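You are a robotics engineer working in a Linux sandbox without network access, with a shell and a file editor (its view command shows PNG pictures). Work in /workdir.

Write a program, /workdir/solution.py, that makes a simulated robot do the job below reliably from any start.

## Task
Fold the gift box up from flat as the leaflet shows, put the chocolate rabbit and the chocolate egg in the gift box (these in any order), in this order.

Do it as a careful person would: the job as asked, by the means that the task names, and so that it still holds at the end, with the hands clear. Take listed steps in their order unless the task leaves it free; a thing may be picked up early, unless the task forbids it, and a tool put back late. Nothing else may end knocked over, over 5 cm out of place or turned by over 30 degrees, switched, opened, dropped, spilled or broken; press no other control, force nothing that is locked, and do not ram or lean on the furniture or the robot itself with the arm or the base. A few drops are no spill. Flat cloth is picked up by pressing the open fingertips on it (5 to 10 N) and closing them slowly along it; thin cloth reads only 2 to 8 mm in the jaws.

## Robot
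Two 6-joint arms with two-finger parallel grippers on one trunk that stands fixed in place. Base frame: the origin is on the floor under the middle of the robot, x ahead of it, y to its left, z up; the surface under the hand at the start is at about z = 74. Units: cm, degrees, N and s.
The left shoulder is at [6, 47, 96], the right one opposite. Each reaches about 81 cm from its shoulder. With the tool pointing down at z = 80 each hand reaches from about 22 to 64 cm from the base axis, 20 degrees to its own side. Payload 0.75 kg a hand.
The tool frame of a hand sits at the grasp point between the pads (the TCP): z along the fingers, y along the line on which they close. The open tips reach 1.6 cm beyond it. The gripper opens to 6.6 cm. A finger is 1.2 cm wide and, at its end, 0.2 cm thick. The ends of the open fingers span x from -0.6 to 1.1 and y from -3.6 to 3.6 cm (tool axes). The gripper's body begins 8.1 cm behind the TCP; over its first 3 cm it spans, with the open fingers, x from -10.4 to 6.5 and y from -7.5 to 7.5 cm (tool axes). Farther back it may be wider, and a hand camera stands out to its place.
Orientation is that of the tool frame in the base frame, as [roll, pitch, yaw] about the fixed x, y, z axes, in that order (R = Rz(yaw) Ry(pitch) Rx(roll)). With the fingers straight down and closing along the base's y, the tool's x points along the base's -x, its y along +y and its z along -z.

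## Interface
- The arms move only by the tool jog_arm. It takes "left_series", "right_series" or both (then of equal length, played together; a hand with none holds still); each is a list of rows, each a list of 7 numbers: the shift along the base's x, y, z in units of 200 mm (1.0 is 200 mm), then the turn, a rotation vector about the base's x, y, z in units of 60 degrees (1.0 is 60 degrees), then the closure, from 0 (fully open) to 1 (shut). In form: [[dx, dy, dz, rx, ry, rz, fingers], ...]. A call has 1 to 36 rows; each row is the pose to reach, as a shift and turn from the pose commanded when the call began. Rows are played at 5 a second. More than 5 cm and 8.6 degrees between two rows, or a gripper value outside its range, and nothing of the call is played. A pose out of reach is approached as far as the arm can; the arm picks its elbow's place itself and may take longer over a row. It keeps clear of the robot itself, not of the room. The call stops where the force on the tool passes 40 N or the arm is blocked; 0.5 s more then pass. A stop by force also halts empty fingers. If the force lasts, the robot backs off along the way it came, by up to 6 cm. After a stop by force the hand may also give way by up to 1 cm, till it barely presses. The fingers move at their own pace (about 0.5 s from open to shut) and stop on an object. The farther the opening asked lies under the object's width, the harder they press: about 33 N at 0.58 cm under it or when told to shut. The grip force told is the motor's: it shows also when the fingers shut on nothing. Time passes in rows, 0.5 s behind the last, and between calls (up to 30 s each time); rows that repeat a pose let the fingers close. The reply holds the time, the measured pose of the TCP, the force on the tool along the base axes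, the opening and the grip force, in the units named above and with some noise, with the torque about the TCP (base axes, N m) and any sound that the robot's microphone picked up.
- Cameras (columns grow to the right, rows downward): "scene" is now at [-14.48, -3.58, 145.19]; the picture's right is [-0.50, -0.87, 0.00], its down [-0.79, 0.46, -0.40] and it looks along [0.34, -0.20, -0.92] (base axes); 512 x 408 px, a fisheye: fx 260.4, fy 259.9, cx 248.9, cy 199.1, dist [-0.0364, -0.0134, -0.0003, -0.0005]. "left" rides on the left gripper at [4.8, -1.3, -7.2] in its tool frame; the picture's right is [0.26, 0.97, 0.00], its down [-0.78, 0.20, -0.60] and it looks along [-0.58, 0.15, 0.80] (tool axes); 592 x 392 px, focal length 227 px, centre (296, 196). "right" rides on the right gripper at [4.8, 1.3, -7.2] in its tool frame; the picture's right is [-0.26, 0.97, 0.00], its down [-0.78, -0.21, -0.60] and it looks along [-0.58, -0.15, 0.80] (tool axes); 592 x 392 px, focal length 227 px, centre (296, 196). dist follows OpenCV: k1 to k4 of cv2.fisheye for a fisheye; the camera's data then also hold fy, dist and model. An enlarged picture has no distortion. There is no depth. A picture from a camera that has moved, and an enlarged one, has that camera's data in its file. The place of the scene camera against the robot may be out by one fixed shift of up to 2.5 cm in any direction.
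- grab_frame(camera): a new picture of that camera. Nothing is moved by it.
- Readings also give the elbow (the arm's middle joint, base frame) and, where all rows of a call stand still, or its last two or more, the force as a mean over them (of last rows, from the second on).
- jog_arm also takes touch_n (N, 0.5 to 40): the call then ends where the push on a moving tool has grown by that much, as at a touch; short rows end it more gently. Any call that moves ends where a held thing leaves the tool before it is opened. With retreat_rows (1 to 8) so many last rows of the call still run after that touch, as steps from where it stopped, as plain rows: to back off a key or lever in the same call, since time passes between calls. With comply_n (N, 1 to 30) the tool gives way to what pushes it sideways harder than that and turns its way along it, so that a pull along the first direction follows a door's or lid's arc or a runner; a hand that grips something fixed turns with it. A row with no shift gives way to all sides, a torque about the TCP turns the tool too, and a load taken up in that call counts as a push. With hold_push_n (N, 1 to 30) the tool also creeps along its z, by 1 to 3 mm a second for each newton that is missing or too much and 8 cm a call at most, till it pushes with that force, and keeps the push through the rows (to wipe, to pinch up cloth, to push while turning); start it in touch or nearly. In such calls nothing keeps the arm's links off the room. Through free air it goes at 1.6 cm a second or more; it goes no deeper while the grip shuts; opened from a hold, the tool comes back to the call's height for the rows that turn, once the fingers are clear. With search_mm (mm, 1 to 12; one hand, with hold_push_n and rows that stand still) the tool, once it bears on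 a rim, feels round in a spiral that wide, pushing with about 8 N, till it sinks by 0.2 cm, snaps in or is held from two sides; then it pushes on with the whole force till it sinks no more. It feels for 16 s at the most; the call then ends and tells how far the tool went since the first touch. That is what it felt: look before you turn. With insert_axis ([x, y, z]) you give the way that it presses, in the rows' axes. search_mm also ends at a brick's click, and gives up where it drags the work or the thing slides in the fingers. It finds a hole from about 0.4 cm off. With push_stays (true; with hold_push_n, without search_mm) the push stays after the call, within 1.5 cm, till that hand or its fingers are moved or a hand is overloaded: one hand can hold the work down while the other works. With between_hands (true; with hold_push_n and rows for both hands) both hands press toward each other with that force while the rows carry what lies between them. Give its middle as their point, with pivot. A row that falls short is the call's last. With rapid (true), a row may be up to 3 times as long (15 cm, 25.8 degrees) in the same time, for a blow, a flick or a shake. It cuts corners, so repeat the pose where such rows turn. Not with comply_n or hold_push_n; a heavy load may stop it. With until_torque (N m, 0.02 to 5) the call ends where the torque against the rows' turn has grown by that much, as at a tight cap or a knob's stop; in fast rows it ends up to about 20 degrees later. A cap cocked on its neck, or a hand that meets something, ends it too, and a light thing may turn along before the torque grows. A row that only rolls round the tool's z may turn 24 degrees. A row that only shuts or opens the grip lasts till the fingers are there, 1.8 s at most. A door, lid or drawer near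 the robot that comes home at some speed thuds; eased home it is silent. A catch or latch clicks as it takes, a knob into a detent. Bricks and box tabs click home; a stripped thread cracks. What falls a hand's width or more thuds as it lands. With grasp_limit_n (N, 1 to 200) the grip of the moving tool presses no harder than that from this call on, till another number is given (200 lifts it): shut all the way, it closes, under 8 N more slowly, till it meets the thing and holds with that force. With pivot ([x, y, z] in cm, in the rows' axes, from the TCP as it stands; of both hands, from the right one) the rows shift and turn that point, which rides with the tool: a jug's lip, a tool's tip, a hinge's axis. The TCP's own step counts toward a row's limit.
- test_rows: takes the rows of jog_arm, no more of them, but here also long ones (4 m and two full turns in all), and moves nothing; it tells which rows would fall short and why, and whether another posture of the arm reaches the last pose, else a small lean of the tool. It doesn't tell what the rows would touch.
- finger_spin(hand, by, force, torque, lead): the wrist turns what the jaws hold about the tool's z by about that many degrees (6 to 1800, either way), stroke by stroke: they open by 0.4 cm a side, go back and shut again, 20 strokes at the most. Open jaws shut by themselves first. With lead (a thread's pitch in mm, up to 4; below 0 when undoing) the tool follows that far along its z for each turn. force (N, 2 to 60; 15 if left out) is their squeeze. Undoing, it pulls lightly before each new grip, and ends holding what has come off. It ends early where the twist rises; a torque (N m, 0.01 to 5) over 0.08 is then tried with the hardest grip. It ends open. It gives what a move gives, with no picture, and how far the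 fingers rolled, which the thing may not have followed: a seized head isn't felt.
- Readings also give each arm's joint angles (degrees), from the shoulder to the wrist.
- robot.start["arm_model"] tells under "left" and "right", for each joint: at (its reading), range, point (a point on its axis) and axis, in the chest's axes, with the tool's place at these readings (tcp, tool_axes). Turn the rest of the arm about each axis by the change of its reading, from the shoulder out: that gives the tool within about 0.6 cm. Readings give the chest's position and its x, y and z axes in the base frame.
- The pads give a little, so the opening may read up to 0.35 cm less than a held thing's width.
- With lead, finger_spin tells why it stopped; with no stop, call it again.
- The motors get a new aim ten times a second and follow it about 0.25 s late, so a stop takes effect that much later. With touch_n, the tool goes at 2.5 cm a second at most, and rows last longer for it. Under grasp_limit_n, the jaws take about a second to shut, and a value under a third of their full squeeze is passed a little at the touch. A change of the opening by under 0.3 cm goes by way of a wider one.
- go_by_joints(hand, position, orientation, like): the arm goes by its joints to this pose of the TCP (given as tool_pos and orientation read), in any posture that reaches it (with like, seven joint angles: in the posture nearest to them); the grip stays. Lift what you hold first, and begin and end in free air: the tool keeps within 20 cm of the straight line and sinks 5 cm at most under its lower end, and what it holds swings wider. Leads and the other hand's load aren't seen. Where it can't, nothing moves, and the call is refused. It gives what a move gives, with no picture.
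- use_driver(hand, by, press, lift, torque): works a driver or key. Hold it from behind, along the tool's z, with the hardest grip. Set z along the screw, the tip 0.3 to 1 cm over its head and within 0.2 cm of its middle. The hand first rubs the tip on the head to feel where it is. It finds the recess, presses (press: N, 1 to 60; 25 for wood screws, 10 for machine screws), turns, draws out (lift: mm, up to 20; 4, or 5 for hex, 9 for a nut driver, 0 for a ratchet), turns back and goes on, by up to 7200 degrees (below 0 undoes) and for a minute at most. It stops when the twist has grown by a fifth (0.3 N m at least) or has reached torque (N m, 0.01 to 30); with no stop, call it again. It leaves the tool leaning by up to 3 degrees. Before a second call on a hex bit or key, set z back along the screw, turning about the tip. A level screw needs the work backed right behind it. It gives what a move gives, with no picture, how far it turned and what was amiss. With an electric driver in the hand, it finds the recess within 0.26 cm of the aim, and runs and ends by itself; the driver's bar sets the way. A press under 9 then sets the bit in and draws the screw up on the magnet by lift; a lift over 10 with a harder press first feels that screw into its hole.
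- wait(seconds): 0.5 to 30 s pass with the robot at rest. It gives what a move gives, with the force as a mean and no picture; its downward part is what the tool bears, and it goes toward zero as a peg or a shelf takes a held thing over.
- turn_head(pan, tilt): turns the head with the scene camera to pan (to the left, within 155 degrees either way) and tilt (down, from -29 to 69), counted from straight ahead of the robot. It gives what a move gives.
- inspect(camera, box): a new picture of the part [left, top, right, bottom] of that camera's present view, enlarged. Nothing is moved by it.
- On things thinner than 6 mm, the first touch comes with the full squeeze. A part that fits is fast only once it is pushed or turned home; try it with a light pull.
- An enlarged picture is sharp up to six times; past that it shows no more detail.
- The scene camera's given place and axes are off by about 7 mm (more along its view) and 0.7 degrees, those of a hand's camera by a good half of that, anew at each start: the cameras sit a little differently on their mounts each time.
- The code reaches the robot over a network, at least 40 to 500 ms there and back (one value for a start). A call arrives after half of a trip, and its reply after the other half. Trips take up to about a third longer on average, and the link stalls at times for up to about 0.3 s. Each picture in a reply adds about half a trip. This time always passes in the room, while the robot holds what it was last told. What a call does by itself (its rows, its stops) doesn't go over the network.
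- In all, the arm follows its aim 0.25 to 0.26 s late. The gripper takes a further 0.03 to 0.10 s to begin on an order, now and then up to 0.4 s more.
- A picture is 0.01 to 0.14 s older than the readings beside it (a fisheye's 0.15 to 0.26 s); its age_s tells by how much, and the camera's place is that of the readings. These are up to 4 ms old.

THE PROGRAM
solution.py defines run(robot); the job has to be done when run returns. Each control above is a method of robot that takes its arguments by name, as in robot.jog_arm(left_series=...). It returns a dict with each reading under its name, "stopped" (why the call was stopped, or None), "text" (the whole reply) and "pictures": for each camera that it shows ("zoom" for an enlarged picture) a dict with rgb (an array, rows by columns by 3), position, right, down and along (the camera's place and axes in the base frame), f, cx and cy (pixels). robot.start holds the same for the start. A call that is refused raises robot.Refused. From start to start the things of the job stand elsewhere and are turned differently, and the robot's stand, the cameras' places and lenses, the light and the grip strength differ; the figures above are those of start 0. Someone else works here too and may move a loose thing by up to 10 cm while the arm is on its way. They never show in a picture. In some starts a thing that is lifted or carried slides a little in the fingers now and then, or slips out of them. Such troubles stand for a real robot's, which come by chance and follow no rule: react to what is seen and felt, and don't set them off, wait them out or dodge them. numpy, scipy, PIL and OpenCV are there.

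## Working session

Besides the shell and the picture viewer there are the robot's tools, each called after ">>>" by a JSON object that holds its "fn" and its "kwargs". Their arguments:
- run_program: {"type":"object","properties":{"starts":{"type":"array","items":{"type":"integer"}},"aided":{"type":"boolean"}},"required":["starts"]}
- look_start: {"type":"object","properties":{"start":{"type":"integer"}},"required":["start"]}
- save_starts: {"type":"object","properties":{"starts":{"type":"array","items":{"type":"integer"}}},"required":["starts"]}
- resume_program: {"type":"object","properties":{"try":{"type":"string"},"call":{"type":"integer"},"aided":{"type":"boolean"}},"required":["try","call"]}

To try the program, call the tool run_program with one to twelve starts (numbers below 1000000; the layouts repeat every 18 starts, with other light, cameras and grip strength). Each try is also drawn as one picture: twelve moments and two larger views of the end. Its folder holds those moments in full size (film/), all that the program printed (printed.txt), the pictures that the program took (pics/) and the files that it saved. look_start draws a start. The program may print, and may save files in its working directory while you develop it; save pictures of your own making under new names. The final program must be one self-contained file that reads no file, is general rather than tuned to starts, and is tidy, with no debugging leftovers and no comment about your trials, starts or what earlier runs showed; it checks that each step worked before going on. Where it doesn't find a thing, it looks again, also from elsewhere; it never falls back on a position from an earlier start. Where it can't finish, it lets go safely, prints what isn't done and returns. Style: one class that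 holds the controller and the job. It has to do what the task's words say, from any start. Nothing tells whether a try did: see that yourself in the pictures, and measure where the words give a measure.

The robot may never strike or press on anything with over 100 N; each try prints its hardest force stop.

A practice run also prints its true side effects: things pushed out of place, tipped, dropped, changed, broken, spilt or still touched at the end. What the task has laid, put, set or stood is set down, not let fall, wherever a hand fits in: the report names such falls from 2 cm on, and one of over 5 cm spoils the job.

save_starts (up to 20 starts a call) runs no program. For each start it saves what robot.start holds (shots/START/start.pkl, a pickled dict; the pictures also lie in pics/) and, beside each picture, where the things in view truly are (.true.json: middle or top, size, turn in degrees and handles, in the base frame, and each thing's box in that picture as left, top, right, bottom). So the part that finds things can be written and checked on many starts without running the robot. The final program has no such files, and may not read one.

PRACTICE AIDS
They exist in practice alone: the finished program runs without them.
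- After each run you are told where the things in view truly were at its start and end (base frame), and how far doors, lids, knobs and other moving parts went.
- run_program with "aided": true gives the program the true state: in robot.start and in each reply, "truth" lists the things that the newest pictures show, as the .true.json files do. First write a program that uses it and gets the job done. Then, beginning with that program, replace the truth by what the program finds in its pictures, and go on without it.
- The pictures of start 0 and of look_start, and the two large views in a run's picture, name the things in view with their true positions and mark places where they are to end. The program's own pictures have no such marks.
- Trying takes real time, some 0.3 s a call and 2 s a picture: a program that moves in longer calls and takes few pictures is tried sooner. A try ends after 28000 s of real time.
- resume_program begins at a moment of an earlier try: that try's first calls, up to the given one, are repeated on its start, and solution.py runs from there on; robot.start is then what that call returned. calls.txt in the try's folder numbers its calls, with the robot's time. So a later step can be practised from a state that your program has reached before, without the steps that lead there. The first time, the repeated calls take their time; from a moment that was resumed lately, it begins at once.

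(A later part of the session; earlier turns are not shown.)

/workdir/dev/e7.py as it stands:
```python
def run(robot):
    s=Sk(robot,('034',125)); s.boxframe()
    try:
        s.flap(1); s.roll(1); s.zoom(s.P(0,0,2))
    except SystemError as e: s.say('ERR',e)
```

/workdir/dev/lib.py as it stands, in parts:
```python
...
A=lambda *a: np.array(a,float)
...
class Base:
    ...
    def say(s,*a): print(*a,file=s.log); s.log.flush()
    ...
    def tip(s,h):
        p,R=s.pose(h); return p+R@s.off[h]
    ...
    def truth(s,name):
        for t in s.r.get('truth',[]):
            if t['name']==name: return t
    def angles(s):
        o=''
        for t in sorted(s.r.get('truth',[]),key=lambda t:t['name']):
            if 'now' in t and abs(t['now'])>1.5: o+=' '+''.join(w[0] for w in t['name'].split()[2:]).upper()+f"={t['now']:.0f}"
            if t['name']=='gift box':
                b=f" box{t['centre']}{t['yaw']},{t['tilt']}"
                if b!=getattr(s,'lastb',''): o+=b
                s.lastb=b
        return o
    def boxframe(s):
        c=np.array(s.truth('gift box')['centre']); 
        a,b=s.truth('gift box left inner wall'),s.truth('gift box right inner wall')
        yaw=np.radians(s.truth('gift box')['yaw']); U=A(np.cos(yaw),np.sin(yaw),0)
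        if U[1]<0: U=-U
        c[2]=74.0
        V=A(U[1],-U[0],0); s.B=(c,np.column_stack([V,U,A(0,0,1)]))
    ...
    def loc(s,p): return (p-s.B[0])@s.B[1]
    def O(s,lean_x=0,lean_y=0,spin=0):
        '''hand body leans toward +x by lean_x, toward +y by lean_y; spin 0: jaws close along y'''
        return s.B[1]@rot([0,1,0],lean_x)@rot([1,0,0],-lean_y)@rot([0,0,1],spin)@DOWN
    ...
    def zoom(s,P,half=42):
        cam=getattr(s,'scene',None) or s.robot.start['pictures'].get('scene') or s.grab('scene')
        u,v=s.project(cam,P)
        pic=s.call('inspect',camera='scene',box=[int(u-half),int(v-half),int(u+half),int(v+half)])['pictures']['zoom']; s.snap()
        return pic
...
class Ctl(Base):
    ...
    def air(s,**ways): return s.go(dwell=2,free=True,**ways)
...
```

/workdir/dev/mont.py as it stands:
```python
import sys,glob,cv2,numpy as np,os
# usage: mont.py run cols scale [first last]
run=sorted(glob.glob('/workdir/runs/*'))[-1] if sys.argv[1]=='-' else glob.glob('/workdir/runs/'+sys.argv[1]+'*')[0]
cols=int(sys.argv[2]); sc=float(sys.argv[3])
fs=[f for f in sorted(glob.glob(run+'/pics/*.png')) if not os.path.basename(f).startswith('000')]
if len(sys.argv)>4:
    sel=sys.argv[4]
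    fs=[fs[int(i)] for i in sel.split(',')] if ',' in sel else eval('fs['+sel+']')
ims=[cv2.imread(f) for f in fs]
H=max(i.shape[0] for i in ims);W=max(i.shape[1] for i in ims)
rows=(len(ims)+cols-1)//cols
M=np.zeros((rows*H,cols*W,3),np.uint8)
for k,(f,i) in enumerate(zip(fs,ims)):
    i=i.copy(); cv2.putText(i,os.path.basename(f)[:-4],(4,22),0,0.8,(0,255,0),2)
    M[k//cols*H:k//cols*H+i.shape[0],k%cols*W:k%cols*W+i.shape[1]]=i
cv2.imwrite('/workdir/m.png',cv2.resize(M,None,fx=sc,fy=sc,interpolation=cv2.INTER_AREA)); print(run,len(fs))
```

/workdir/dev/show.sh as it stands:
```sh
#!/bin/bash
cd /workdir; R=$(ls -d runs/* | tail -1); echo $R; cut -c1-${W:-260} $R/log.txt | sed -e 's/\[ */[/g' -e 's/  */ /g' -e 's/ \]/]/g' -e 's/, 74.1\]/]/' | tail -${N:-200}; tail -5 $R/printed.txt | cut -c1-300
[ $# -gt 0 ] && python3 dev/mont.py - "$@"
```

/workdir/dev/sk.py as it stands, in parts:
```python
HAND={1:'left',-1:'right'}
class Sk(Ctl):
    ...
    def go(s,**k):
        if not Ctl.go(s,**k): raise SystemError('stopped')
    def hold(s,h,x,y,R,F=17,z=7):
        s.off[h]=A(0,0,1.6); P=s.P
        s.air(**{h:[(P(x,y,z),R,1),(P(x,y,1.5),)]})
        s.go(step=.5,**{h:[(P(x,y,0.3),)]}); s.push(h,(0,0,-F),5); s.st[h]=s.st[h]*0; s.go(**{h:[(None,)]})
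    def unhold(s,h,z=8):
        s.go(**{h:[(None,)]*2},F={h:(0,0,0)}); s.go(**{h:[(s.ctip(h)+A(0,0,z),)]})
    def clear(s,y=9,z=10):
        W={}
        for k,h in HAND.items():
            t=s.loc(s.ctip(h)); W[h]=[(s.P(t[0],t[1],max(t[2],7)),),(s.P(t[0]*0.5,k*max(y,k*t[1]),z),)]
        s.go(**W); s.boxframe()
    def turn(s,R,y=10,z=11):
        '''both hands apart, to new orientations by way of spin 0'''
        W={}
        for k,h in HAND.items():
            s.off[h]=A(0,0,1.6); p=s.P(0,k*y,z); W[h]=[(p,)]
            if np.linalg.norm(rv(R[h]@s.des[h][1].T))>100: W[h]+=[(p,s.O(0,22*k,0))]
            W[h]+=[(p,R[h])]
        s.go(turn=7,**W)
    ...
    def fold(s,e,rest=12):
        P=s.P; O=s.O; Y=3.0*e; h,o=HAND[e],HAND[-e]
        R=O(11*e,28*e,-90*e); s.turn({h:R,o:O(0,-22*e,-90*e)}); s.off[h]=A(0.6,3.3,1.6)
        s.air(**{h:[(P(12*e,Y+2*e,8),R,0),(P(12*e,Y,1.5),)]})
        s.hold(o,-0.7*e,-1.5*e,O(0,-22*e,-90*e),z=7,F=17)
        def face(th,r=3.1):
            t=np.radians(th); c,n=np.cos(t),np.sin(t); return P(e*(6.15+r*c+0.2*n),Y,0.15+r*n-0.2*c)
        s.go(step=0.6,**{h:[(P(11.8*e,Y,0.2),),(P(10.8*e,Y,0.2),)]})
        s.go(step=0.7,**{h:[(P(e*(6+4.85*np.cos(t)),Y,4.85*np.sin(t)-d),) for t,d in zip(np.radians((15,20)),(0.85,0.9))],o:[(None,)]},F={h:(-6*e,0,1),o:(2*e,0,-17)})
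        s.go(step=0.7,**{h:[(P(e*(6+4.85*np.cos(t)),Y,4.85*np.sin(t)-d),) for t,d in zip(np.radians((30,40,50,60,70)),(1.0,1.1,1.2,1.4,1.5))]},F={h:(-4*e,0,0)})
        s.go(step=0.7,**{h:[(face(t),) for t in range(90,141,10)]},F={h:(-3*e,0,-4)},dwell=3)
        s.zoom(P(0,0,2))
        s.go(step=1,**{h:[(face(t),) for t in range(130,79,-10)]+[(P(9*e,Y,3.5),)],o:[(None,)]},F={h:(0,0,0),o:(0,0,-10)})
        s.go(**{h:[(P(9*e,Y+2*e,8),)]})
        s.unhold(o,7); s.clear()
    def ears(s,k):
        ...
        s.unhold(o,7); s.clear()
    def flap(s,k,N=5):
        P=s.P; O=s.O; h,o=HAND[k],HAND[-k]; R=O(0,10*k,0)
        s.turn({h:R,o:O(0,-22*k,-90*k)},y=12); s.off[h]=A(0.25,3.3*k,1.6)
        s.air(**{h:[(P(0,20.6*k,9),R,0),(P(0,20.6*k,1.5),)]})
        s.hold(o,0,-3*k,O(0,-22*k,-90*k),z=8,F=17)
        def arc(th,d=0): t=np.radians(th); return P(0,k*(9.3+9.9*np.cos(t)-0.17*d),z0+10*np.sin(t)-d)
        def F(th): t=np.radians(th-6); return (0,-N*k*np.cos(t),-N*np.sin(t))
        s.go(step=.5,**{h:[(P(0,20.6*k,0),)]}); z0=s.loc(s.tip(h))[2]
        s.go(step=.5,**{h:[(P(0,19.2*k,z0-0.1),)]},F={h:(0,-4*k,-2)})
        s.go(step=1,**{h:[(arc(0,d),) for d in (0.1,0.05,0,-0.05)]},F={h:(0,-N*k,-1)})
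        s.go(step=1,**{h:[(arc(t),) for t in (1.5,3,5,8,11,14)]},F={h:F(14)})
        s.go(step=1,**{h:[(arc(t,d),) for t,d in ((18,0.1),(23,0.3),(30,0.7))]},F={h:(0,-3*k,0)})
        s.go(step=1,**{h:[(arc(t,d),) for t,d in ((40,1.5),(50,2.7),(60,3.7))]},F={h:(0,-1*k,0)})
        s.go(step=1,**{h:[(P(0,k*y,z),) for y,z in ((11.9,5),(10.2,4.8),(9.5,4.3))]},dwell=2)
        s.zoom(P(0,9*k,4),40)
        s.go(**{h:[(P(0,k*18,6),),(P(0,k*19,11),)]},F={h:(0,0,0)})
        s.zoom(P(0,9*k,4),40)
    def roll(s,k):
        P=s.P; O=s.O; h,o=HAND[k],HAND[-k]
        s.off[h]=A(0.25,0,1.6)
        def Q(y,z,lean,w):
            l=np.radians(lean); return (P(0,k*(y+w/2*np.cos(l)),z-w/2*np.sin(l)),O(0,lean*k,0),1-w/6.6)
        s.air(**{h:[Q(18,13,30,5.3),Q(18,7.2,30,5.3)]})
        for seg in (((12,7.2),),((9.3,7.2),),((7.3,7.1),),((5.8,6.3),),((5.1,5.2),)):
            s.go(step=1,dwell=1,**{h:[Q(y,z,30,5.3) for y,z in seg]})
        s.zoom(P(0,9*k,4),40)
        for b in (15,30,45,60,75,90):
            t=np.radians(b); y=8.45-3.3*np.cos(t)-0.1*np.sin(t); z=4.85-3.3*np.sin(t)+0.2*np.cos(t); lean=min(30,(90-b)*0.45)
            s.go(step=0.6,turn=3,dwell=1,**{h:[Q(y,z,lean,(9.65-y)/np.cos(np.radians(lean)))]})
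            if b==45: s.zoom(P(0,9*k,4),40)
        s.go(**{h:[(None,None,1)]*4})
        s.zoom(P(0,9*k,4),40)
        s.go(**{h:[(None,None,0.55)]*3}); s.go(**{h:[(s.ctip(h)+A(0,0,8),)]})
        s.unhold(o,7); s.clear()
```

View /workdir/m.png

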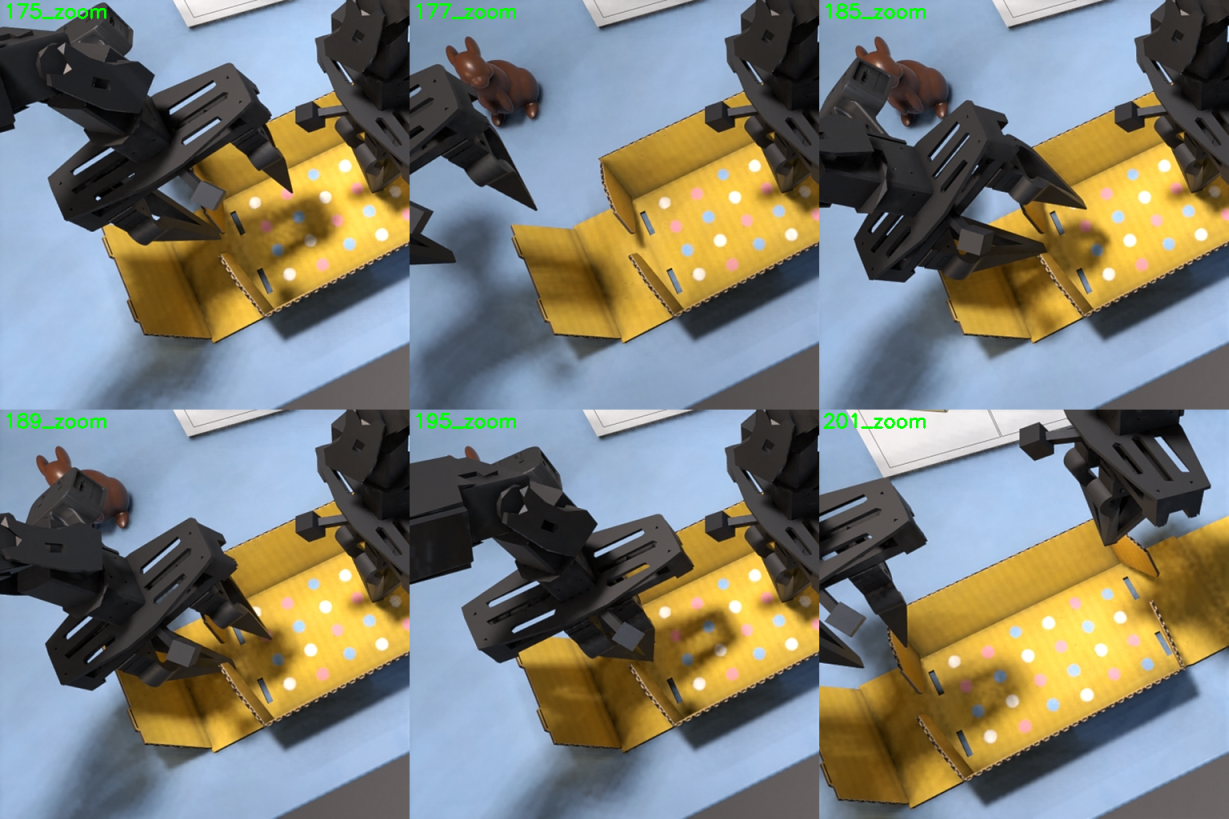

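```bash
cd /workdir
python3 - <<'E'
t=open('dev/sk.py').read()
i=t.index("    def flap("); j=t.index("    def roll(")
t=t[:i]+'''    def flap(s,k,N=4):
        P=s.P; O=s.O; h,o=HAND[k],HAND[-k]; R=O(0,30*k,0)
        s.turn({h:R,o:O(0,-22*k,-90*k)},y=12); s.off[h]=A(0.25,3.3*k,1.6)
        s.air(**{h:[(P(0,20.6*k,9),R,0),(P(0,20.6*k,1.5),)]})
        s.hold(o,0,-3*k,O(0,-22*k,-90*k),z=8,F=17)
        Y=lambda *a:{h:[(P(0,k*y,z0+z),) for y,z in a]}
        s.go(step=.5,**{h:[(P(0,20.6*k,0),)]}); z0=s.loc(s.tip(h))[2]
        s.go(step=.5,**Y((19.2,-0.1)),F={h:(0,-N*k,-2)})
        s.go(step=1,**Y((19.2,-0.05),(19.2,0),(19.2,0.1),(19.2,0.3),(19.15,0.6),(19.1,1),(19,1.5)),F={h:(0,-N*k,0)})
        s.go(step=.5,**Y((18.5,1.8),(17.5,1.6)),F={h:(0,-2*k,0)})
        s.go(step=.7,**Y((16,0.7),(14.5,0.5)))
        s.go(step=.7,**Y((13.3,0.75),(12.6,1.7)))
        s.go(step=.7,**Y((11.7,2.6),(11,3.3)))
        s.go(step=.7,**Y((9.5,3.6)),dwell=2)
        s.zoom(P(0,9*k,4),40)
        s.go(**{h:[(P(0,k*16,4),),(P(0,k*21,8),)]},F={h:(0,0,0)})
        s.zoom(P(0,9*k,4),40)
'''+t[j:]
open('dev/sk.py','w').write(t)
t=open('dev/lib.py').read()
t=t.replace("""            if 'now' in t and abs(t['now'])>1.5: o+=' '+''.join(w[0] for w in t['name'].split()[2:]).upper()+f"={t['now']:.0f}"
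""","""            L=s.__dict__.setdefault('lasta',{})
            if 'now' in t and abs(t['now']-L.get(t['name'],0))>1.5: o+=' '+''.join(w[0] for w in t['name'].split()[2:]).upper()+f"={t['now']:.0f}"; L[t['name']]=t['now']
""")
open('dev/lib.py','w').write(t)
E
cat dev/lib.py dev/sk.py dev/e7.py > solution.py
```

```text
(no output)
```

>>> {"fn": "resume_program", "kwargs": {"try": "034_start0", "call": 125, "aided": true}}

```text
start 0: the program ran to its end; ended at 317 s after 39 calls; force stops 0; side effects: none; picture: runs/036_start0/film.png
truly, at the start (base frame, cm): gift box middle [39.7, -4.1, 74.1], turned -96.0 degrees; chocolate rabbit middle [58.6, 19.6, 77.9], turned 77.0 degrees; gift box inside top [40.1, -4.1, 74.3], turned -96.0 degrees; chocolate egg middle [34.7, -43.0, 75.5], turned 110.0 degrees; gift box left front ear middle [32.5, 8.4, 74.1], turned to 0.0 degrees (shut 90.0, open 0.0); gift box left wall top middle [41.2, 10.3, 74.1], turned to 0.0 degrees (shut 90.0, open 0.0); gift box left outer wall middle [40.9, 7.6, 74.1], turned to 0.0 degrees (shut 90.0, open 0.0); gift box left inner wall middle [41.5, 13.0, 74.1], turned to 0.0 degrees (shut 90.0, open 0.0); gift box right inner wall middle [37.8, -21.1, 74.1], turned to 0.0 degrees (shut 90.0, open 0.0); gift box right wall top middle [38.1, -18.5, 74.1], turned to 0.0 degrees (shut 90.0, open 0.0); gift box front wall middle [31.1, -3.2, 74.1], turned to 0.0 degrees (shut 90.0, open 0.0); gift box right back ear middle [46.8, -16.6, 74.1], turned to 0.0 degrees (shut 90.0, open 0.0); gift box left back ear middle [49.3, 6.7, 74.1], turned to 0.0 degrees (shut 90.0, open 0.0); gift box right outer wall middle [38.4, -15.7, 74.1], turned to 0.0 degrees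 (shut 90.0, open 0.0); gift box right front ear middle [30.0, -14.8, 74.1], turned to 0.0 degrees (shut 90.0, open 0.0); gift box back wall middle [48.2, -5.0, 74.1], turned to -0.0 degrees (shut 90.0, open 0.0)
truly, at the end (base frame, cm): gift box middle [37.4, 4.4, 74.1], turned -88.0 degrees; chocolate rabbit middle [58.6, 19.6, 77.9], turned 77.0 degrees; gift box inside top [37.8, 4.4, 74.3], turned -88.0 degrees; chocolate egg middle [34.7, -43.0, 75.5], turned 110.0 degrees; gift box right front ear middle [32.6, -5.0, 77.5], turned to 86.4 degrees (shut 90.0, open 0.0); gift box right back ear middle [42.4, -5.4, 77.2], turned to 68.3 degrees (shut 90.0, open 0.0); gift box left back ear middle [41.4, 13.8, 77.2], turned to 84.2 degrees (shut 90.0, open 0.0); gift box left front ear middle [31.8, 13.5, 77.5], turned to 83.1 degrees (shut 90.0, open 0.0); gift box right outer wall middle [37.9, -7.3, 74.2], turned to 0.2 degrees (shut 90.0, open 0.0); gift box left outer wall middle [36.9, 16.1, 74.2], turned to 0.3 degrees (shut 90.0, open 0.0); gift box right wall top middle [38.0, -10.1, 74.2], turned to 0.6 degrees (shut 90.0, open 0.0); gift box left wall top middle [36.8, 18.9, 74.2], turned to 0.7 degrees (shut 90.0, open 0.0); gift box right inner wall middle [38.1, -12.8, 74.2], turned to -0.0 degrees (shut 90.0, open 0.0); gift box left inner wall middle [36.7, 21.6, 74.3], turned to 0.8 degrees (shut 90.0, open 0.0); gift box back wall middle [44.4, 4.7, 76.4], turned to 69.6 degrees (shut 90.0, open 0.0); gift box front wall middle [29.9, 4.1, 76.2], turned to 56.3 degrees (shut 90.0, open 0.0)
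truly, parts that move: gift box left front ear turns from 90 (shut) to 0 (open) degrees: 0 at the start, 0 to 83.1 on the way, 83.1 at the end; gift box left wall top turns from 90 (shut) to 0 (open) degrees: 0 at the start, 0 to 0.7 on the way, 0.7 at the end; gift box left outer wall turns from 90 (shut) to 0 (open) degrees: 0 at the start, 0 to 0.4 on the way, 0.3 at the end; gift box left inner wall turns from 90 (shut) to 0 (open) degrees: 0 at the start, 0 to 0.9 on the way, 0.8 at the end; gift box right inner wall turns from 90 (shut) to 0 (open) degrees: 0 at the start, 0 to 0 on the way, -0 at the end; gift box right wall top turns from 90 (shut) to 0 (open) degrees: 0 at the start, 0 to 0.7 on the way, 0.6 at the end; gift box front wall turns from 90 (shut) to 0 (open) degrees: 0 at the start, 0 to 56.3 on the way, 56.3 at the end; gift box right back ear turns from 90 (shut) to 0 (open) degrees: 0 at the start, 0 to 68.3 on the way, 68.3 at the end
```

```bash
cd /workdir; dev/show.sh 3 0.8 0:
```

```text
runs/036_start0
#126 l [0. 12.1 10.9] e[0. 0.1 -0.1] F[-2. 0. 4.] w0.0 r [0.4 -12.1 11.1] e[0.4 -0.1 0.1] F[14. 12. -4.] w3.6 box[37.2, 4.3]-87.0,0 BW=70 FW=56 LBE=84 LFE=83 RBE=68 RFE=86
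#127 l [-0.2 20.7 1.3] e[-0.2 0.1 -0.2] F[3. -1. 6.] w6.6 
#128 r [-0.1 -3. 1.5] e[-0.1 -0. 0.] F[-1. -1. 5.] w0.0 
#129 r [-0.1 -3. 0.5] e[-0.1 0. 0.2] F[-11. -13. 8.] w0.0 box[37.3, 4.4]-87.0,0
#130 r [-0.1 -2.9 0.4] e[-0.1 0.1 0.1] F[8. 11. 23.] w0.0 box[37.3, 4.5]-87.0,0
#131 r [-0.1 -3. 0.4] e[-0.1 0. 0.1] F[-5. -3. 17.] w0.0 
#132 l [-0.2 20.7 0.1] e[-0.2 0.1 0.1] F[-10. 7. 13.] w6.6 box[37.3, 4.4]-87.0,0
#133 l [0.1 19.4 0.1] e[0.1 0.2 0.1] F[-10. 17. 13.] w6.6 
#134 l [0. 18.6 1.9] e[0. -0.4 0.3] F[-3. 1. -10.] w6.6 box[37.3, 4.4]-88.0,0
#135 l [-0. 17.3 1.8] e[-0. -0.2 0.2] F[-10. 8. 6.] w6.6 
#136 l [0. 14.4 0.7] e[0. -0.1 0.1] F[-9. 9. 6.] w6.6 
#137 l [0.1 12.2 2.1] e[0.1 -0.4 0.3] F[-0. 1. -10.] w6.6 
#138 l [0.1 10.8 3.5] e[0.1 -0.2 0.1] F[-1. 2. -10.] w6.6 
#139 l [-0. 9.2 3.7] e[-0. -0.3 0.1] F[-9. 10. 3.] w6.6 
#141 l [0.1 20.9 8.] e[0.1 -0.1 0.] F[13. -8. -9.] w6.6 
#143 l [0. 20.4 5.9] e[0. 0.1 0.1] F[3. -1. 7.] w5.2 
#144 l [0. 14.4 5.9] e[0. 0.1 -0.] F[-10. 7. 5.] w5.2 
#145 l [0. 11.6 5.9] e[0. 0. 0.] F[-10. 9. 4.] w5.2 
#146 l [0.1 9.7 5.8] e[0.1 0.1 -0.] F[-10. 9. 4.] w5.2 
#147 l [0.1 8. 5.] e[0.1 -0. -0.] F[-9. 10. 6.] w5.2 
#148 l [0. 7.4 3.8] e[0. 0. -0.1] F[-9. 10. 6.] w5.2 
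#150 l [0. 7.4 2.9] e[0. -0.1 -0.] F[-2. 2. 7.] w5.1 
#151 l [0.1 7.6 2.3] e[0.1 0. 0.] F[-9. 11. 4.] w4.6 
#152 l [0. 7.8 2.] e[0. -0.1 -0.] F[-10. 11. 3.] w3.9 
#154 l [0. 8.1 1.7] e[0. -0.1 -0.] F[-11. 12. 3.] w3.0 box[37.4, 4.4]-88.0,0
#155 l [0.1 8.4 1.7] e[0.1 -0.2 0.1] F[-10. 12. 3.] w2.2 
#156 l [0.1 8.9 1.7] e[0.1 -0.1 0.1] F[-10. 13. 3.] w1.3 
#157 l [0.1 8.9 1.7] e[0.1 -0.1 0.1] F[-1. 4. 4.] w0.0 
#159 l [0.1 8.9 1.7] e[0.1 -0.1 0.1] F[0. -0. -0.] w3.0 
#160 l [-0.1 8.9 9.7] e[-0.1 -0.1 0.2] F[-0. 2. -9.] w3.0 
#161 r [-0. -3. 0.5] e[-0. 0. 0.2] F[-9. -9. 3.] w0.0 
#162 r [0. -2.9 7.3] e[0. 0.1 -0.] F[-3. -2. -8.] w0.0 
#163 l [-0. 8.9 10.1] e[-0. -0.1 0.1] F[-1. 0. -10.] w3.0 r [0.2 -9. 10.] e[0.2 -0. 0.] F[15. 15. -3.] w0.0 
/workdir/runs/036_start0 6
```

View /workdir/m.png

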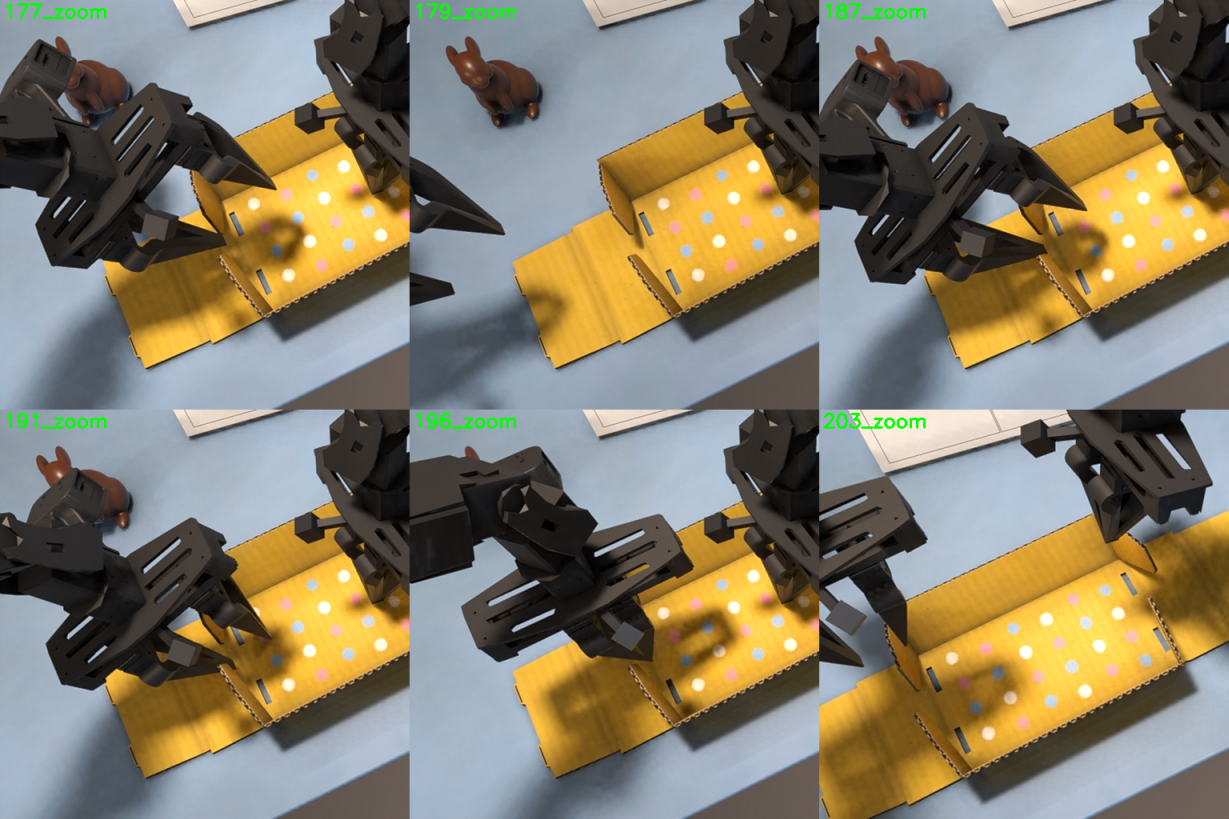

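```bash
cd /workdir
python3 - <<'E'
t=open('dev/sk.py').read()
i=t.index("    def flap("); j=t.index("    def roll(")
t=t[:i]+'''    def flap(s,k,N=6):
        P=s.P; O=s.O; h,o=HAND[k],HAND[-k]; R=O(0,10*k,0)
        s.turn({h:R,o:O(0,-22*k,-90*k)},y=12); s.off[h]=A(0.25,3.3*k,1.6)
        s.air(**{h:[(P(0,20.6*k,9),R,0),(P(0,20.6*k,1.5),)]})
        s.hold(o,0,-3*k,O(0,-22*k,-90*k),z=8,F=17)
        Y=lambda l,*a:{h:[(P(0,k*y,z0+z),O(0,l*k,0)) for y,z in a]}
        s.go(step=.5,**{h:[(P(0,20.6*k,0),)]}); z0=s.loc(s.tip(h))[2]
        s.go(step=.5,**Y(10,(19.2,-0.1)),F={h:(0,-4*k,-2)})
        s.go(step=1,**Y(10,(19.2,-0.1),(19.2,-0.05),(19.2,0),(19.2,0.05)),F={h:(0,-N*k,-1)})
        s.go(step=1,**Y(10,(19.2,0.25),(19.2,0.5),(19.15,0.85),(19.1,1.4),(19,1.9),(18.8,2.4)),F={h:(0,-N*k,-0.5)})
        s.go(step=.5,turn=3,**Y(30,(17.5,2.4)),F={h:(0,-2*k,0)})
        if s.truth('gift box left wall top' if k>0 else 'gift box right wall top')['now']<3: raise SystemError('no lift')
        s.go(step=.7,**Y(30,(16,0.9),(14.5,0.5)))
        s.go(step=.7,**Y(30,(13.3,0.75),(12.6,1.7)))
        s.go(step=.7,**Y(30,(11.7,2.6),(11,3.3)))
        s.go(step=.7,**Y(30,(9.5,3.6)),dwell=2)
        s.zoom(P(0,9*k,4),40)
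        s.go(**{h:[(P(0,k*16,4),),(P(0,k*21,8),)]},F={h:(0,0,0)})
        s.zoom(P(0,9*k,4),40)
'''+t[j:]
open('dev/sk.py','w').write(t)
E
cat dev/lib.py dev/sk.py dev/e7.py > solution.py
```

```text
(no output)
```

>>> {"fn": "resume_program", "kwargs": {"try": "034_start0", "call": 125, "aided": true}}

```text
start 0: the program ran to its end; ended at 321 s after 40 calls; force stops 0; side effects: none; picture: runs/037_start0/film.png
truly, at the start (base frame, cm): gift box middle [39.7, -4.1, 74.1], turned -96.0 degrees; chocolate rabbit middle [58.6, 19.6, 77.9], turned 77.0 degrees; gift box inside top [40.1, -4.1, 74.3], turned -96.0 degrees; chocolate egg middle [34.7, -43.0, 75.5], turned 110.0 degrees; gift box left front ear middle [32.5, 8.4, 74.1], turned to 0.0 degrees (shut 90.0, open 0.0); gift box left wall top middle [41.2, 10.3, 74.1], turned to 0.0 degrees (shut 90.0, open 0.0); gift box left outer wall middle [40.9, 7.6, 74.1], turned to 0.0 degrees (shut 90.0, open 0.0); gift box left inner wall middle [41.5, 13.0, 74.1], turned to 0.0 degrees (shut 90.0, open 0.0); gift box right inner wall middle [37.8, -21.1, 74.1], turned to 0.0 degrees (shut 90.0, open 0.0); gift box right wall top middle [38.1, -18.5, 74.1], turned to 0.0 degrees (shut 90.0, open 0.0); gift box front wall middle [31.1, -3.2, 74.1], turned to 0.0 degrees (shut 90.0, open 0.0); gift box right back ear middle [46.8, -16.6, 74.1], turned to 0.0 degrees (shut 90.0, open 0.0); gift box left back ear middle [49.3, 6.7, 74.1], turned to 0.0 degrees (shut 90.0, open 0.0); gift box right outer wall middle [38.4, -15.7, 74.1], turned to 0.0 degrees (shut 90.0, open 0.0); gift box right front ear middle [30.0, -14.8, 74.1], turned to 0.0 degrees (shut 90.0, open 0.0); gift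 box back wall middle [48.2, -5.0, 74.1], turned to -0.0 degrees (shut 90.0, open 0.0)
truly, at the end (base frame, cm): gift box middle [37.5, 4.3, 74.1], turned -88.0 degrees; chocolate rabbit middle [58.6, 19.6, 77.9], turned 77.0 degrees; gift box inside top [37.9, 4.3, 74.3], turned -88.0 degrees; chocolate egg middle [34.7, -43.0, 75.5], turned 110.0 degrees; gift box left wall top middle [37.1, 13.6, 78.7], turned to 140.6 degrees (shut 90.0, open 0.0); gift box left outer wall middle [37.1, 13.8, 76.6], turned to 87.2 degrees (shut 90.0, open 0.0); gift box left inner wall middle [37.2, 12.0, 76.6], turned to 3.7 degrees (shut 90.0, open 0.0); gift box right front ear middle [32.6, -5.0, 77.5], turned to 86.4 degrees (shut 90.0, open 0.0); gift box right back ear middle [43.2, -5.5, 77.4], turned to 68.3 degrees (shut 90.0, open 0.0); gift box right outer wall middle [37.9, -7.4, 74.2], turned to 0.2 degrees (shut 90.0, open 0.0); gift box left front ear middle [30.4, 10.5, 76.4], turned to 164.4 degrees (shut 90.0, open 0.0); gift box left back ear middle [44.1, 11.0, 76.4], turned to 164.4 degrees (shut 90.0, open 0.0); gift box right wall top middle [38.0, -10.2, 74.2], turned to 0.6 degrees (shut 90.0, open 0.0); gift box right inner wall middle [38.1, -12.8, 74.2], turned to -0.0 degrees (shut 90.0, open 0.0); gift box front wall middle [30.0, 4.0, 76.2], turned to 55.9 degrees (shut 90.0, open 0.0); gift box back wall middle [45.0, 4.6, 76.2], turned to 55.9 degrees (shut 90.0, open 0.0)
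truly, parts that move: gift box left front ear turns from 90 (shut) to 0 (open) degrees: 0 at the start, 0 to 170.7 on the way, 164.4 at the end; gift box left wall top turns from 90 (shut) to 0 (open) degrees: 0 at the start, 0 to 154.7 on the way, 140.6 at the end; gift box left outer wall turns from 90 (shut) to 0 (open) degrees: 0 at the start, 0 to 114.4 on the way, 87.2 at the end; gift box left inner wall turns from 90 (shut) to 0 (open) degrees: 0 at the start, -13.9 to 14.9 on the way, 3.7 at the end; gift box right inner wall turns from 90 (shut) to 0 (open) degrees: 0 at the start, 0 to 0 on the way, -0 at the end; gift box right wall top turns from 90 (shut) to 0 (open) degrees: 0 at the start, 0 to 0.7 on the way, 0.6 at the end; gift box front wall turns from 90 (shut) to 0 (open) degrees: 0 at the start, 0 to 57.2 on the way, 55.9 at the end; gift box right back ear turns from 90 (shut) to 0 (open) degrees: 0 at the start, 0 to 68.3 on the way, 68.3 at the end
```

```bash
cd /workdir; dev/show.sh 3 0.8 0:
```

```text
runs/037_start0
#126 l [-0. 12. 11.] e[-0. -0. -0.] F[-9. 10. -2.] w0.0 r [0.4 -12.1 11.1] e[0.4 -0.1 0.1] F[14. 12. -4.] w3.6 box[37.2, 4.3]-87.0,0 BW=70 FW=56 LBE=84 LFE=83 RBE=68 RFE=86
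#127 l [-0.2 20.7 1.4] e[-0.2 0.1 -0.1] F[3. -3. 6.] w6.6 
#128 r [-0.3 -3.2 1.3] e[-0.3 -0.2 -0.2] F[-6. -8. 5.] w0.0 
#129 r [0. -3. 0.5] e[0. -0. 0.2] F[-9. -12. 7.] w0.0 box[37.4, 4.4]-87.0,0
#130 r [0.1 -3. 0.4] e[0.1 0. 0.1] F[9. 12. 22.] w0.0 
#131 r [0.1 -3. 0.4] e[0.1 0. 0.1] F[-5. -3. 17.] w0.0 
#132 l [-0.3 20.9 -0.] e[-0.3 0.3 -0.] F[-4. 3. 10.] w6.6 
#133 l [-0. 19.4 -0.] e[-0. 0.2 0.1] F[-13. 19. 9.] w6.6 
#134 l [0. 19.3 0.] e[0. 0.1 -0.] F[-2. 9. -10.] w6.6 box[37.4, 4.4]-88.0,0
#135 l [0.1 18.9 2.4] e[0.1 0.1 0.] F[-2. 12. -10.] w6.6 box[37.4, 4.3]-88.0,0 LIW=10 LOW=4 LWT=10
#136 l [0.1 17.5 2.5] e[0.1 0. 0.1] F[8. -4. -4.] w6.6 LOW=13
#137 l [0.1 14.5 0.5] e[0.1 -0. -0.] F[-8. 10. 6.] w6.6 LIW=15 LWT=18
#138 l [0.2 12.7 1.6] e[0.2 0.1 -0.1] F[-1. 4. -11.] w6.6 LIW=8 LOW=34 LWT=12
#139 l [0.1 11. 3.1] e[0.1 0. -0.2] F[-0. 3. -12.] w6.6 LIW=5 LOW=61 LWT=5
#140 l [0.1 9.7 3.5] e[0.1 0.2 -0.1] F[-10. 13. 2.] w6.6 LBE=87 LFE=86 LOW=84
#142 l [0.1 20.9 8.2] e[0.1 -0.1 0.2] F[11. -8. -8.] w6.6 LBE=84 LFE=83 LOW=42
#144 l [-0.1 20.5 5.8] e[-0.1 0.2 -0.1] F[3. -1. 7.] w5.2 
#145 l [0.1 14.3 5.9] e[0.1 -0. -0.] F[-10. 9. 5.] w5.2 LOW=67 LWT=8
#146 l [0.1 11.7 5.9] e[0.1 0.1 0.] F[-10. 10. 5.] w5.2 LBE=88 LFE=88 LOW=87
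#147 l [0.1 9.8 5.6] e[0.1 0.2 -0.1] F[-10. 12. 5.] w5.2 BW=68 LBE=122 LFE=109 LIW=8 LOW=100 LWT=13
#148 l [0.1 8.3 5.] e[0.1 0.2 0.] F[-8. 12. 7.] w5.2 BW=64 LBE=150 LFE=135 LIW=14 LOW=109 LWT=21
#149 l [0.2 7.4 4.1] e[0.2 0. 0.2] F[-9. 12. 9.] w5.2 box[37.5, 4.3]-88.0,0 BW=60 LBE=152 LFE=144 LOW=112 LWT=41
#151 l [0.2 7. 3.5] e[0.2 -0.4 0.6] F[2. -2. 10.] w5.1 BW=56 LBE=148 LFE=147 LWT=53
#152 l [0.2 6.8 3.3] e[0.2 -0.8 1.] F[-10. 8. 12.] w4.7 LBE=154 LFE=154 LOW=114 LWT=59
#153 l [0.3 7.2 2.7] e[0.3 -0.7 0.7] F[-8. 7. 8.] w3.9 LBE=168 LFE=168 LIW=11 LWT=91
#155 l [0.2 7.4 2.5] e[0.2 -0.8 0.8] F[-9. 8. 9.] w3.1 LBE=171 LFE=171 LOW=110 LWT=110
#156 l [0.2 7.6 2.8] e[0.2 -1. 1.2] F[-5. 2. 13.] w2.3 LIW=5 LOW=105 LWT=123
#157 l [0.3 8.2 3.] e[0.3 -0.8 1.4] F[-8. 9. 18.] w1.6 LBE=166 LFE=166 LIW=-10 LOW=96 LWT=147
#158 l [0.3 8.4 3.] e[0.3 -0.6 1.4] F[-13. 18. 20.] w1.4 LIW=-14 LOW=93 LWT=155
#160 l [0.3 8.4 3.] e[0.3 -0.6 1.4] F[4. -4. 1.] w2.9 LBE=164 LFE=164 LIW=4 LOW=88 LWT=141
#161 l [-0. 8.8 9.6] e[-0. -0.2 0.1] F[-1. 1. -9.] w2.9 
#162 r [0.1 -3.1 0.6] e[0.1 -0.1 0.3] F[-10. -12. 0.] w0.0 
#163 r [0.2 -2.9 7.3] e[0.2 0.1 0.] F[-3. -2. -8.] w0.0 
#164 l [-0. 8.7 10.2] e[-0. -0.3 0.2] F[-1. 1. -10.] w2.9 r [0.1 -9. 10.1] e[0.1 0. 0.1] F[15. 14. -3.] w0.0 
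/workdir/runs/037_start0 6
```

View /workdir/m.png

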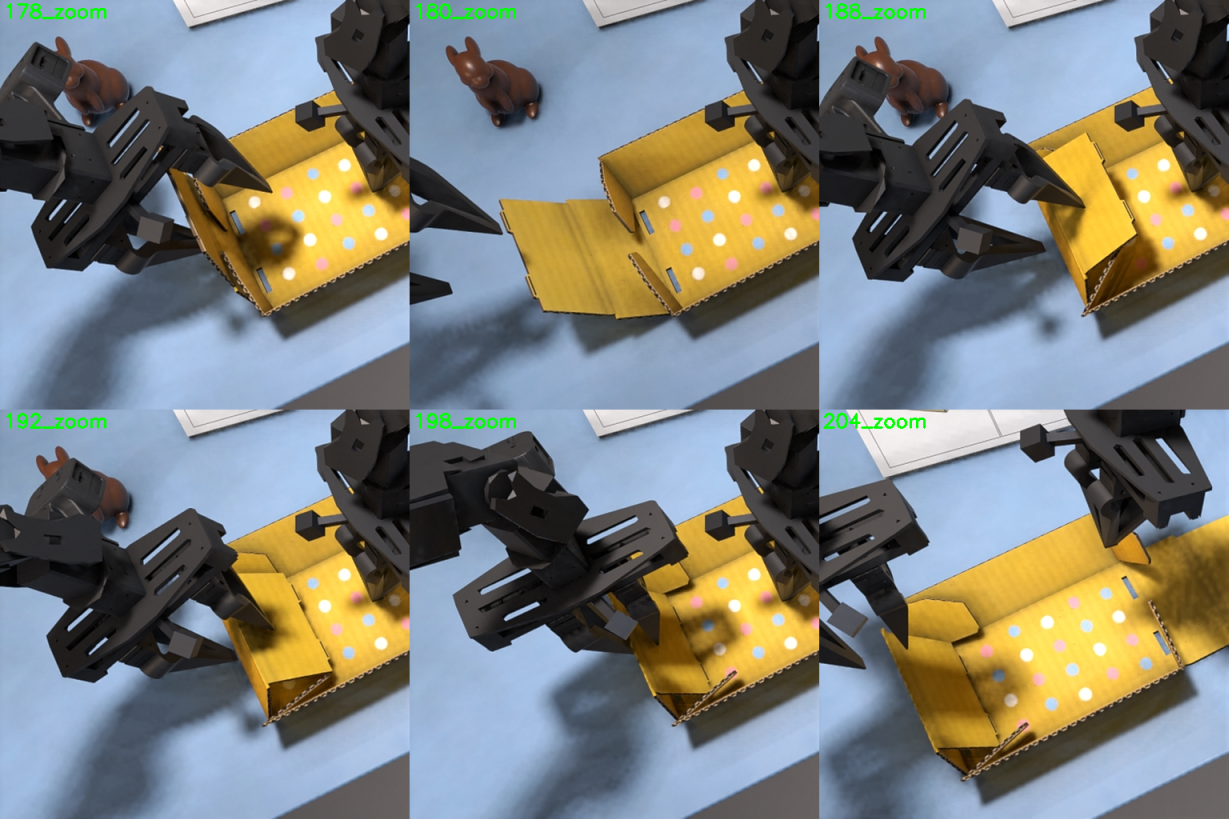

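```bash
cd /workdir
python3 - <<'E'
t=open('dev/sk.py').read()
t=t.replace("""        s.zoom(P(0,0,2))
        s.go(step=1,**{h:[(face(t),) for t in range(130,79,-10)]""","""        for t,f in ((150,5),(160,7),(170,10),(175,13)): s.go(step=0.7,**{h:[(face(t,3.6),)]},F={h:(-1*e,0,-f)},dwell=2)
        s.zoom(P(0,0,2))
        s.go(step=1,**{h:[(face(t),) for t in range(160,79,-10)]""")
open('dev/sk.py','w').write(t)
E
cat > dev/e7.py <<'E'
def run(robot):
    s=Sk(robot,('032',43)); s.boxframe()
    try:
        s.fold(-1); s.fold(1); s.zoom(s.P(0,0,2))
    except SystemError as e: s.say('ERR',e)
E
cat dev/lib.py dev/sk.py dev/e7.py > solution.py
```

```text
(no output)
```

>>> {"fn": "resume_program", "kwargs": {"try": "032_start0", "call": 43, "aided": true}}

```text
start 0: the program ran to its end; ended at 113 s after 13 calls; force stops 1, the hardest at 40 N; side effects: favour is still touched; favour front is still touched; picture: runs/038_start0/film.png
truly, at the start (base frame, cm): gift box middle [39.7, -4.1, 74.1], turned -96.0 degrees; chocolate rabbit middle [58.6, 19.6, 77.9], turned 77.0 degrees; gift box inside top [40.1, -4.1, 74.3], turned -96.0 degrees; chocolate egg middle [34.7, -43.0, 75.5], turned 110.0 degrees; gift box left front ear middle [32.5, 8.4, 74.1], turned to 0.0 degrees (shut 90.0, open 0.0); gift box left wall top middle [41.2, 10.3, 74.1], turned to 0.0 degrees (shut 90.0, open 0.0); gift box left outer wall middle [40.9, 7.6, 74.1], turned to 0.0 degrees (shut 90.0, open 0.0); gift box left inner wall middle [41.5, 13.0, 74.1], turned to 0.0 degrees (shut 90.0, open 0.0); gift box right inner wall middle [37.8, -21.1, 74.1], turned to 0.0 degrees (shut 90.0, open 0.0); gift box right wall top middle [38.1, -18.5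, 74.1], turned to 0.0 degrees (shut 90.0, open 0.0); gift box front wall middle [31.1, -3.2, 74.1], turned to 0.0 degrees (shut 90.0, open 0.0); gift box right back ear middle [46.8, -16.6, 74.1], turned to 0.0 degrees (shut 90.0, open 0.0); gift box left back ear middle [49.3, 6.7, 74.1], turned to 0.0 degrees (shut 90.0, open 0.0); gift box right outer wall middle [38.4, -15.7, 74.1], turned to 0.0 degrees (shut 90.0, open 0.0); gift box right front ear middle [30.0, -14.8, 74.1], turned to 0.0 degrees (shut 90.0, open 0.0); gift box back wall middle [48.2, -5.0, 74.1], turned to -0.0 degrees (shut 90.0, open 0.0)
truly, at the end (base frame, cm): gift box middle [37.3, 4.4, 74.1], turned -89.0 degrees; chocolate rabbit middle [58.6, 19.6, 77.9], turned 77.0 degrees; gift box inside top [37.7, 4.4, 74.3], turned -89.0 degrees; chocolate egg middle [34.7, -43.0, 75.5], turned 110.0 degrees; gift box front wall middle [33.1, 4.3, 75.5], turned to 146.7 degrees (shut 90.0, open 0.0); gift box back wall middle [45.8, 4.6, 74.6], turned to 11.9 degrees (shut 90.0, open 0.0); gift box right front ear middle [32.5, -7.0, 76.6], turned to -31.1 degrees (shut 90.0, open 0.0); gift box left outer wall middle [37.0, 16.1, 74.2], turned to 0.3 degrees (shut 90.0, open 0.0); gift box right outer wall middle [37.5, -7.4, 74.2], turned to 0.2 degrees (shut 90.0, open 0.0); gift box left front ear middle [32.0, 15.6, 76.6], turned to -31.1 degrees (shut 90.0, open 0.0); gift box right wall top middle [37.6, -10.1, 74.2], turned to 0.8 degrees (shut 90.0, open 0.0); gift box left back ear middle [45.4, 16.3, 74.6], turned to 0.1 degrees (shut 90.0, open 0.0); gift box right back ear middle [45.9, -7.1, 74.6], turned to 0.1 degrees (shut 90.0, open 0.0); gift box right inner wall middle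 [37.7, -12.8, 74.2], turned to -0.0 degrees (shut 90.0, open 0.0); gift box left inner wall middle [36.9, 21.5, 74.2], turned to -0.0 degrees (shut 90.0, open 0.0); leaflet middle [69.3, -11.6, 87.3], turned -99.0 degrees
truly, parts that move: gift box left front ear turns from 90 (shut) to 0 (open) degrees: 0 at the start, -32.4 to 0.1 on the way, -31.1 at the end; gift box left wall top turns from 90 (shut) to 0 (open) degrees: 0 at the start, 0 to 0.3 on the way, 0.2 at the end; gift box left outer wall turns from 90 (shut) to 0 (open) degrees: 0 at the start, 0 to 1.5 on the way, 0.3 at the end; gift box left inner wall turns from 90 (shut) to 0 (open) degrees: 0 at the start, 0 to 0 on the way, -0 at the end; gift box right inner wall turns from 90 (shut) to 0 (open) degrees: 0 at the start, 0 to 0 on the way, -0 at the end; gift box right wall top turns from 90 (shut) to 0 (open) degrees: 0 at the start, 0 to 0.9 on the way, 0.8 at the end; gift box front wall turns from 90 (shut) to 0 (open) degrees: 0 at the start, 0 to 146.9 on the way, 146.7 at the end; gift box right back ear turns from 90 (shut) to 0 (open) degrees: 0 at the start, 0 to 0.1 on the way, 0.1 at the end
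```

```bash
cd /workdir; dev/show.sh 3 0.8 0: | grep -E "W=|E=|ERR|STOP|gap"
```

```text
#44 l [0.1 10. 11.1] e[0.1 -0. 0.1] F[14. -10. -4.] w0.0 r [0.1 -10. 11.1] e[0.1 -0. 0.1] F[13. 15. -4.] w6.6 box[37.0, 4.3]-89.0,0 BW=12 FW=14
#51 r [-10.1 -3.1 0.9] e[0.4 -0.1 0.1] F[-8. -5. -10.] w6.6 l [0.5 1.5 0.3] e[-0.2 -0. -0.] F[3. -4. 13.] w0.0 FW=20
#52 r [-7.9 -2.8 3.1] e[-0.2 0.2 0.] F[-17. -16. 5.] w6.6 box[37.2, 4.3]-89.0,0 FW=60
#53 r [-4.1 -2.7 2.4] e[-0.2 0.3 0.1] F[-13. -8. 9.] w6.6 FW=134
#54 r [-3.9 -2.7 2.3] e[-0.8 0.3 0.2] F[-17. -15. 12.] w6.6 FW=139 LFE=-9 RFE=-9
#55 r [-3.7 -2.7 2.] e[-0.8 0.3 0.5] F[-15. -13. 22.] w6.6 FW=145 LFE=-23 RFE=-23
STOP stopped in row 3 (right hand): the force on the tool passed its limit at 40 N (the readings are from after the stop); the commanded pose is now the measured one []
#56 r [-3.6 -2.6 2.] e[0. 0. 0.] F[-1. 0. 4.] w6.6 box[37.3, 4.4]-89.0,0 FW=147 LFE=-32 RFE=-32
ERR stoppedTraceback (most recent call last):
  File "/workdir/dev/mont.py", line 10, in <module>
    H=max(i.shape[0] for i in ims);W=max(i.shape[1] for i in ims)
ValueError: max() iterable argument is empty
```

```bash
cd /workdir
python3 - <<'E'
t=open('dev/sk.py').read()
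t=t.replace("""        for t,f in ((150,5),(160,7),(170,10),(175,13)): s.go(step=0.7,**{h:[(face(t,3.6),)]},F={h:(-1*e,0,-f)},dwell=2)
""","""        s.go(step=0.7,**{h:[(face(148,3.4),)]},F={h:(-2*e,0,-4.5)},dwell=2)
""").replace("range(160,79,-10)","range(130,79,-10)")
t=t.replace("""    def flap(""","""    def upright(s,k):
        P=s.P; O=s.O; h,o=HAND[k],HAND[-k]; w=4.5; g=1-w/6.6
        s.turn({h:O(0,20*k,90*k),o:O(0,-20*k,-90*k)})
        s.hold(o,0,-3*k,O(0,-20*k,-90*k),z=8,F=17)
        for e in (1,-1):
            s.off[h]=A(0,-w/2*e*k,1.6); Q=lambda x,z:(P(x*e,4*k,z),O(0,15*k,90*k),g)
            s.go(**{h:[Q(9.8,8),Q(9.8,3.5)]}); s.go(step=1,dwell=1,**{h:[Q(6.4,3.5)]}); s.go(**{h:[Q(8.5,3.5),Q(8.5,8)]})
        s.unhold(o,7); s.clear()
    def flap(""")
i=t.index("        s.go(step=.5,turn=3,**Y(30,(17.5,2.4))"); j=t.index("        s.go(step=.7,**Y(30,(11.7,2.6)")
t=t[:i]+'''        s.go(step=.5,**Y(10,(17.5,2.6)),F={h:(0,-2*k,0)})
        if s.truth('gift box left wall top' if k>0 else 'gift box right wall top')['now']<3: raise SystemError('no lift')
        s.go(step=.7,**Y(8,(16,1.5)))
        s.go(step=.7,**Y(6,(14.6,0.3)))
        s.go(step=.4,**Y(6,(14.1,0.3)),F={h:(0,-4*k,0)})
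        s.go(step=.4,turn=3,**Y(15,(13.8,1.0)))
        s.go(step=.5,turn=3,**Y(30,(12.8,1.8)),F={h:(0,-2*k,0)})
'''+t[j:]
i=t.index("        s.air(**{h:[Q(18,13,30,5.3)"); j=t.index("        s.zoom(P(0,9*k,4),40)\n        for b in")
t=t[:i]+'''        s.air(**{h:[Q(15.5,12,30,5.3),Q(15.5,7.7,30,5.3)]})
        for seg in (((11,7.9),),((8.5,7.8),),((6.5,7.2),),((5.3,6.2),),((5.0,5.2),)):
            s.go(step=1,dwell=1,**{h:[Q(y,z,30,5.3) for y,z in seg]})
'''+t[j:]
open('dev/sk.py','w').write(t)
E
cat > dev/e7.py <<'E'
def run(robot):
    s=Sk(robot,('034',125)); s.boxframe()
    try:
        s.upright(1); s.flap(1); s.roll(1); s.zoom(s.P(0,0,2))
    except SystemError as e: s.say('ERR',e)
E
cat dev/lib.py dev/sk.py dev/e7.py > solution.py
```

```text
(no output)
```

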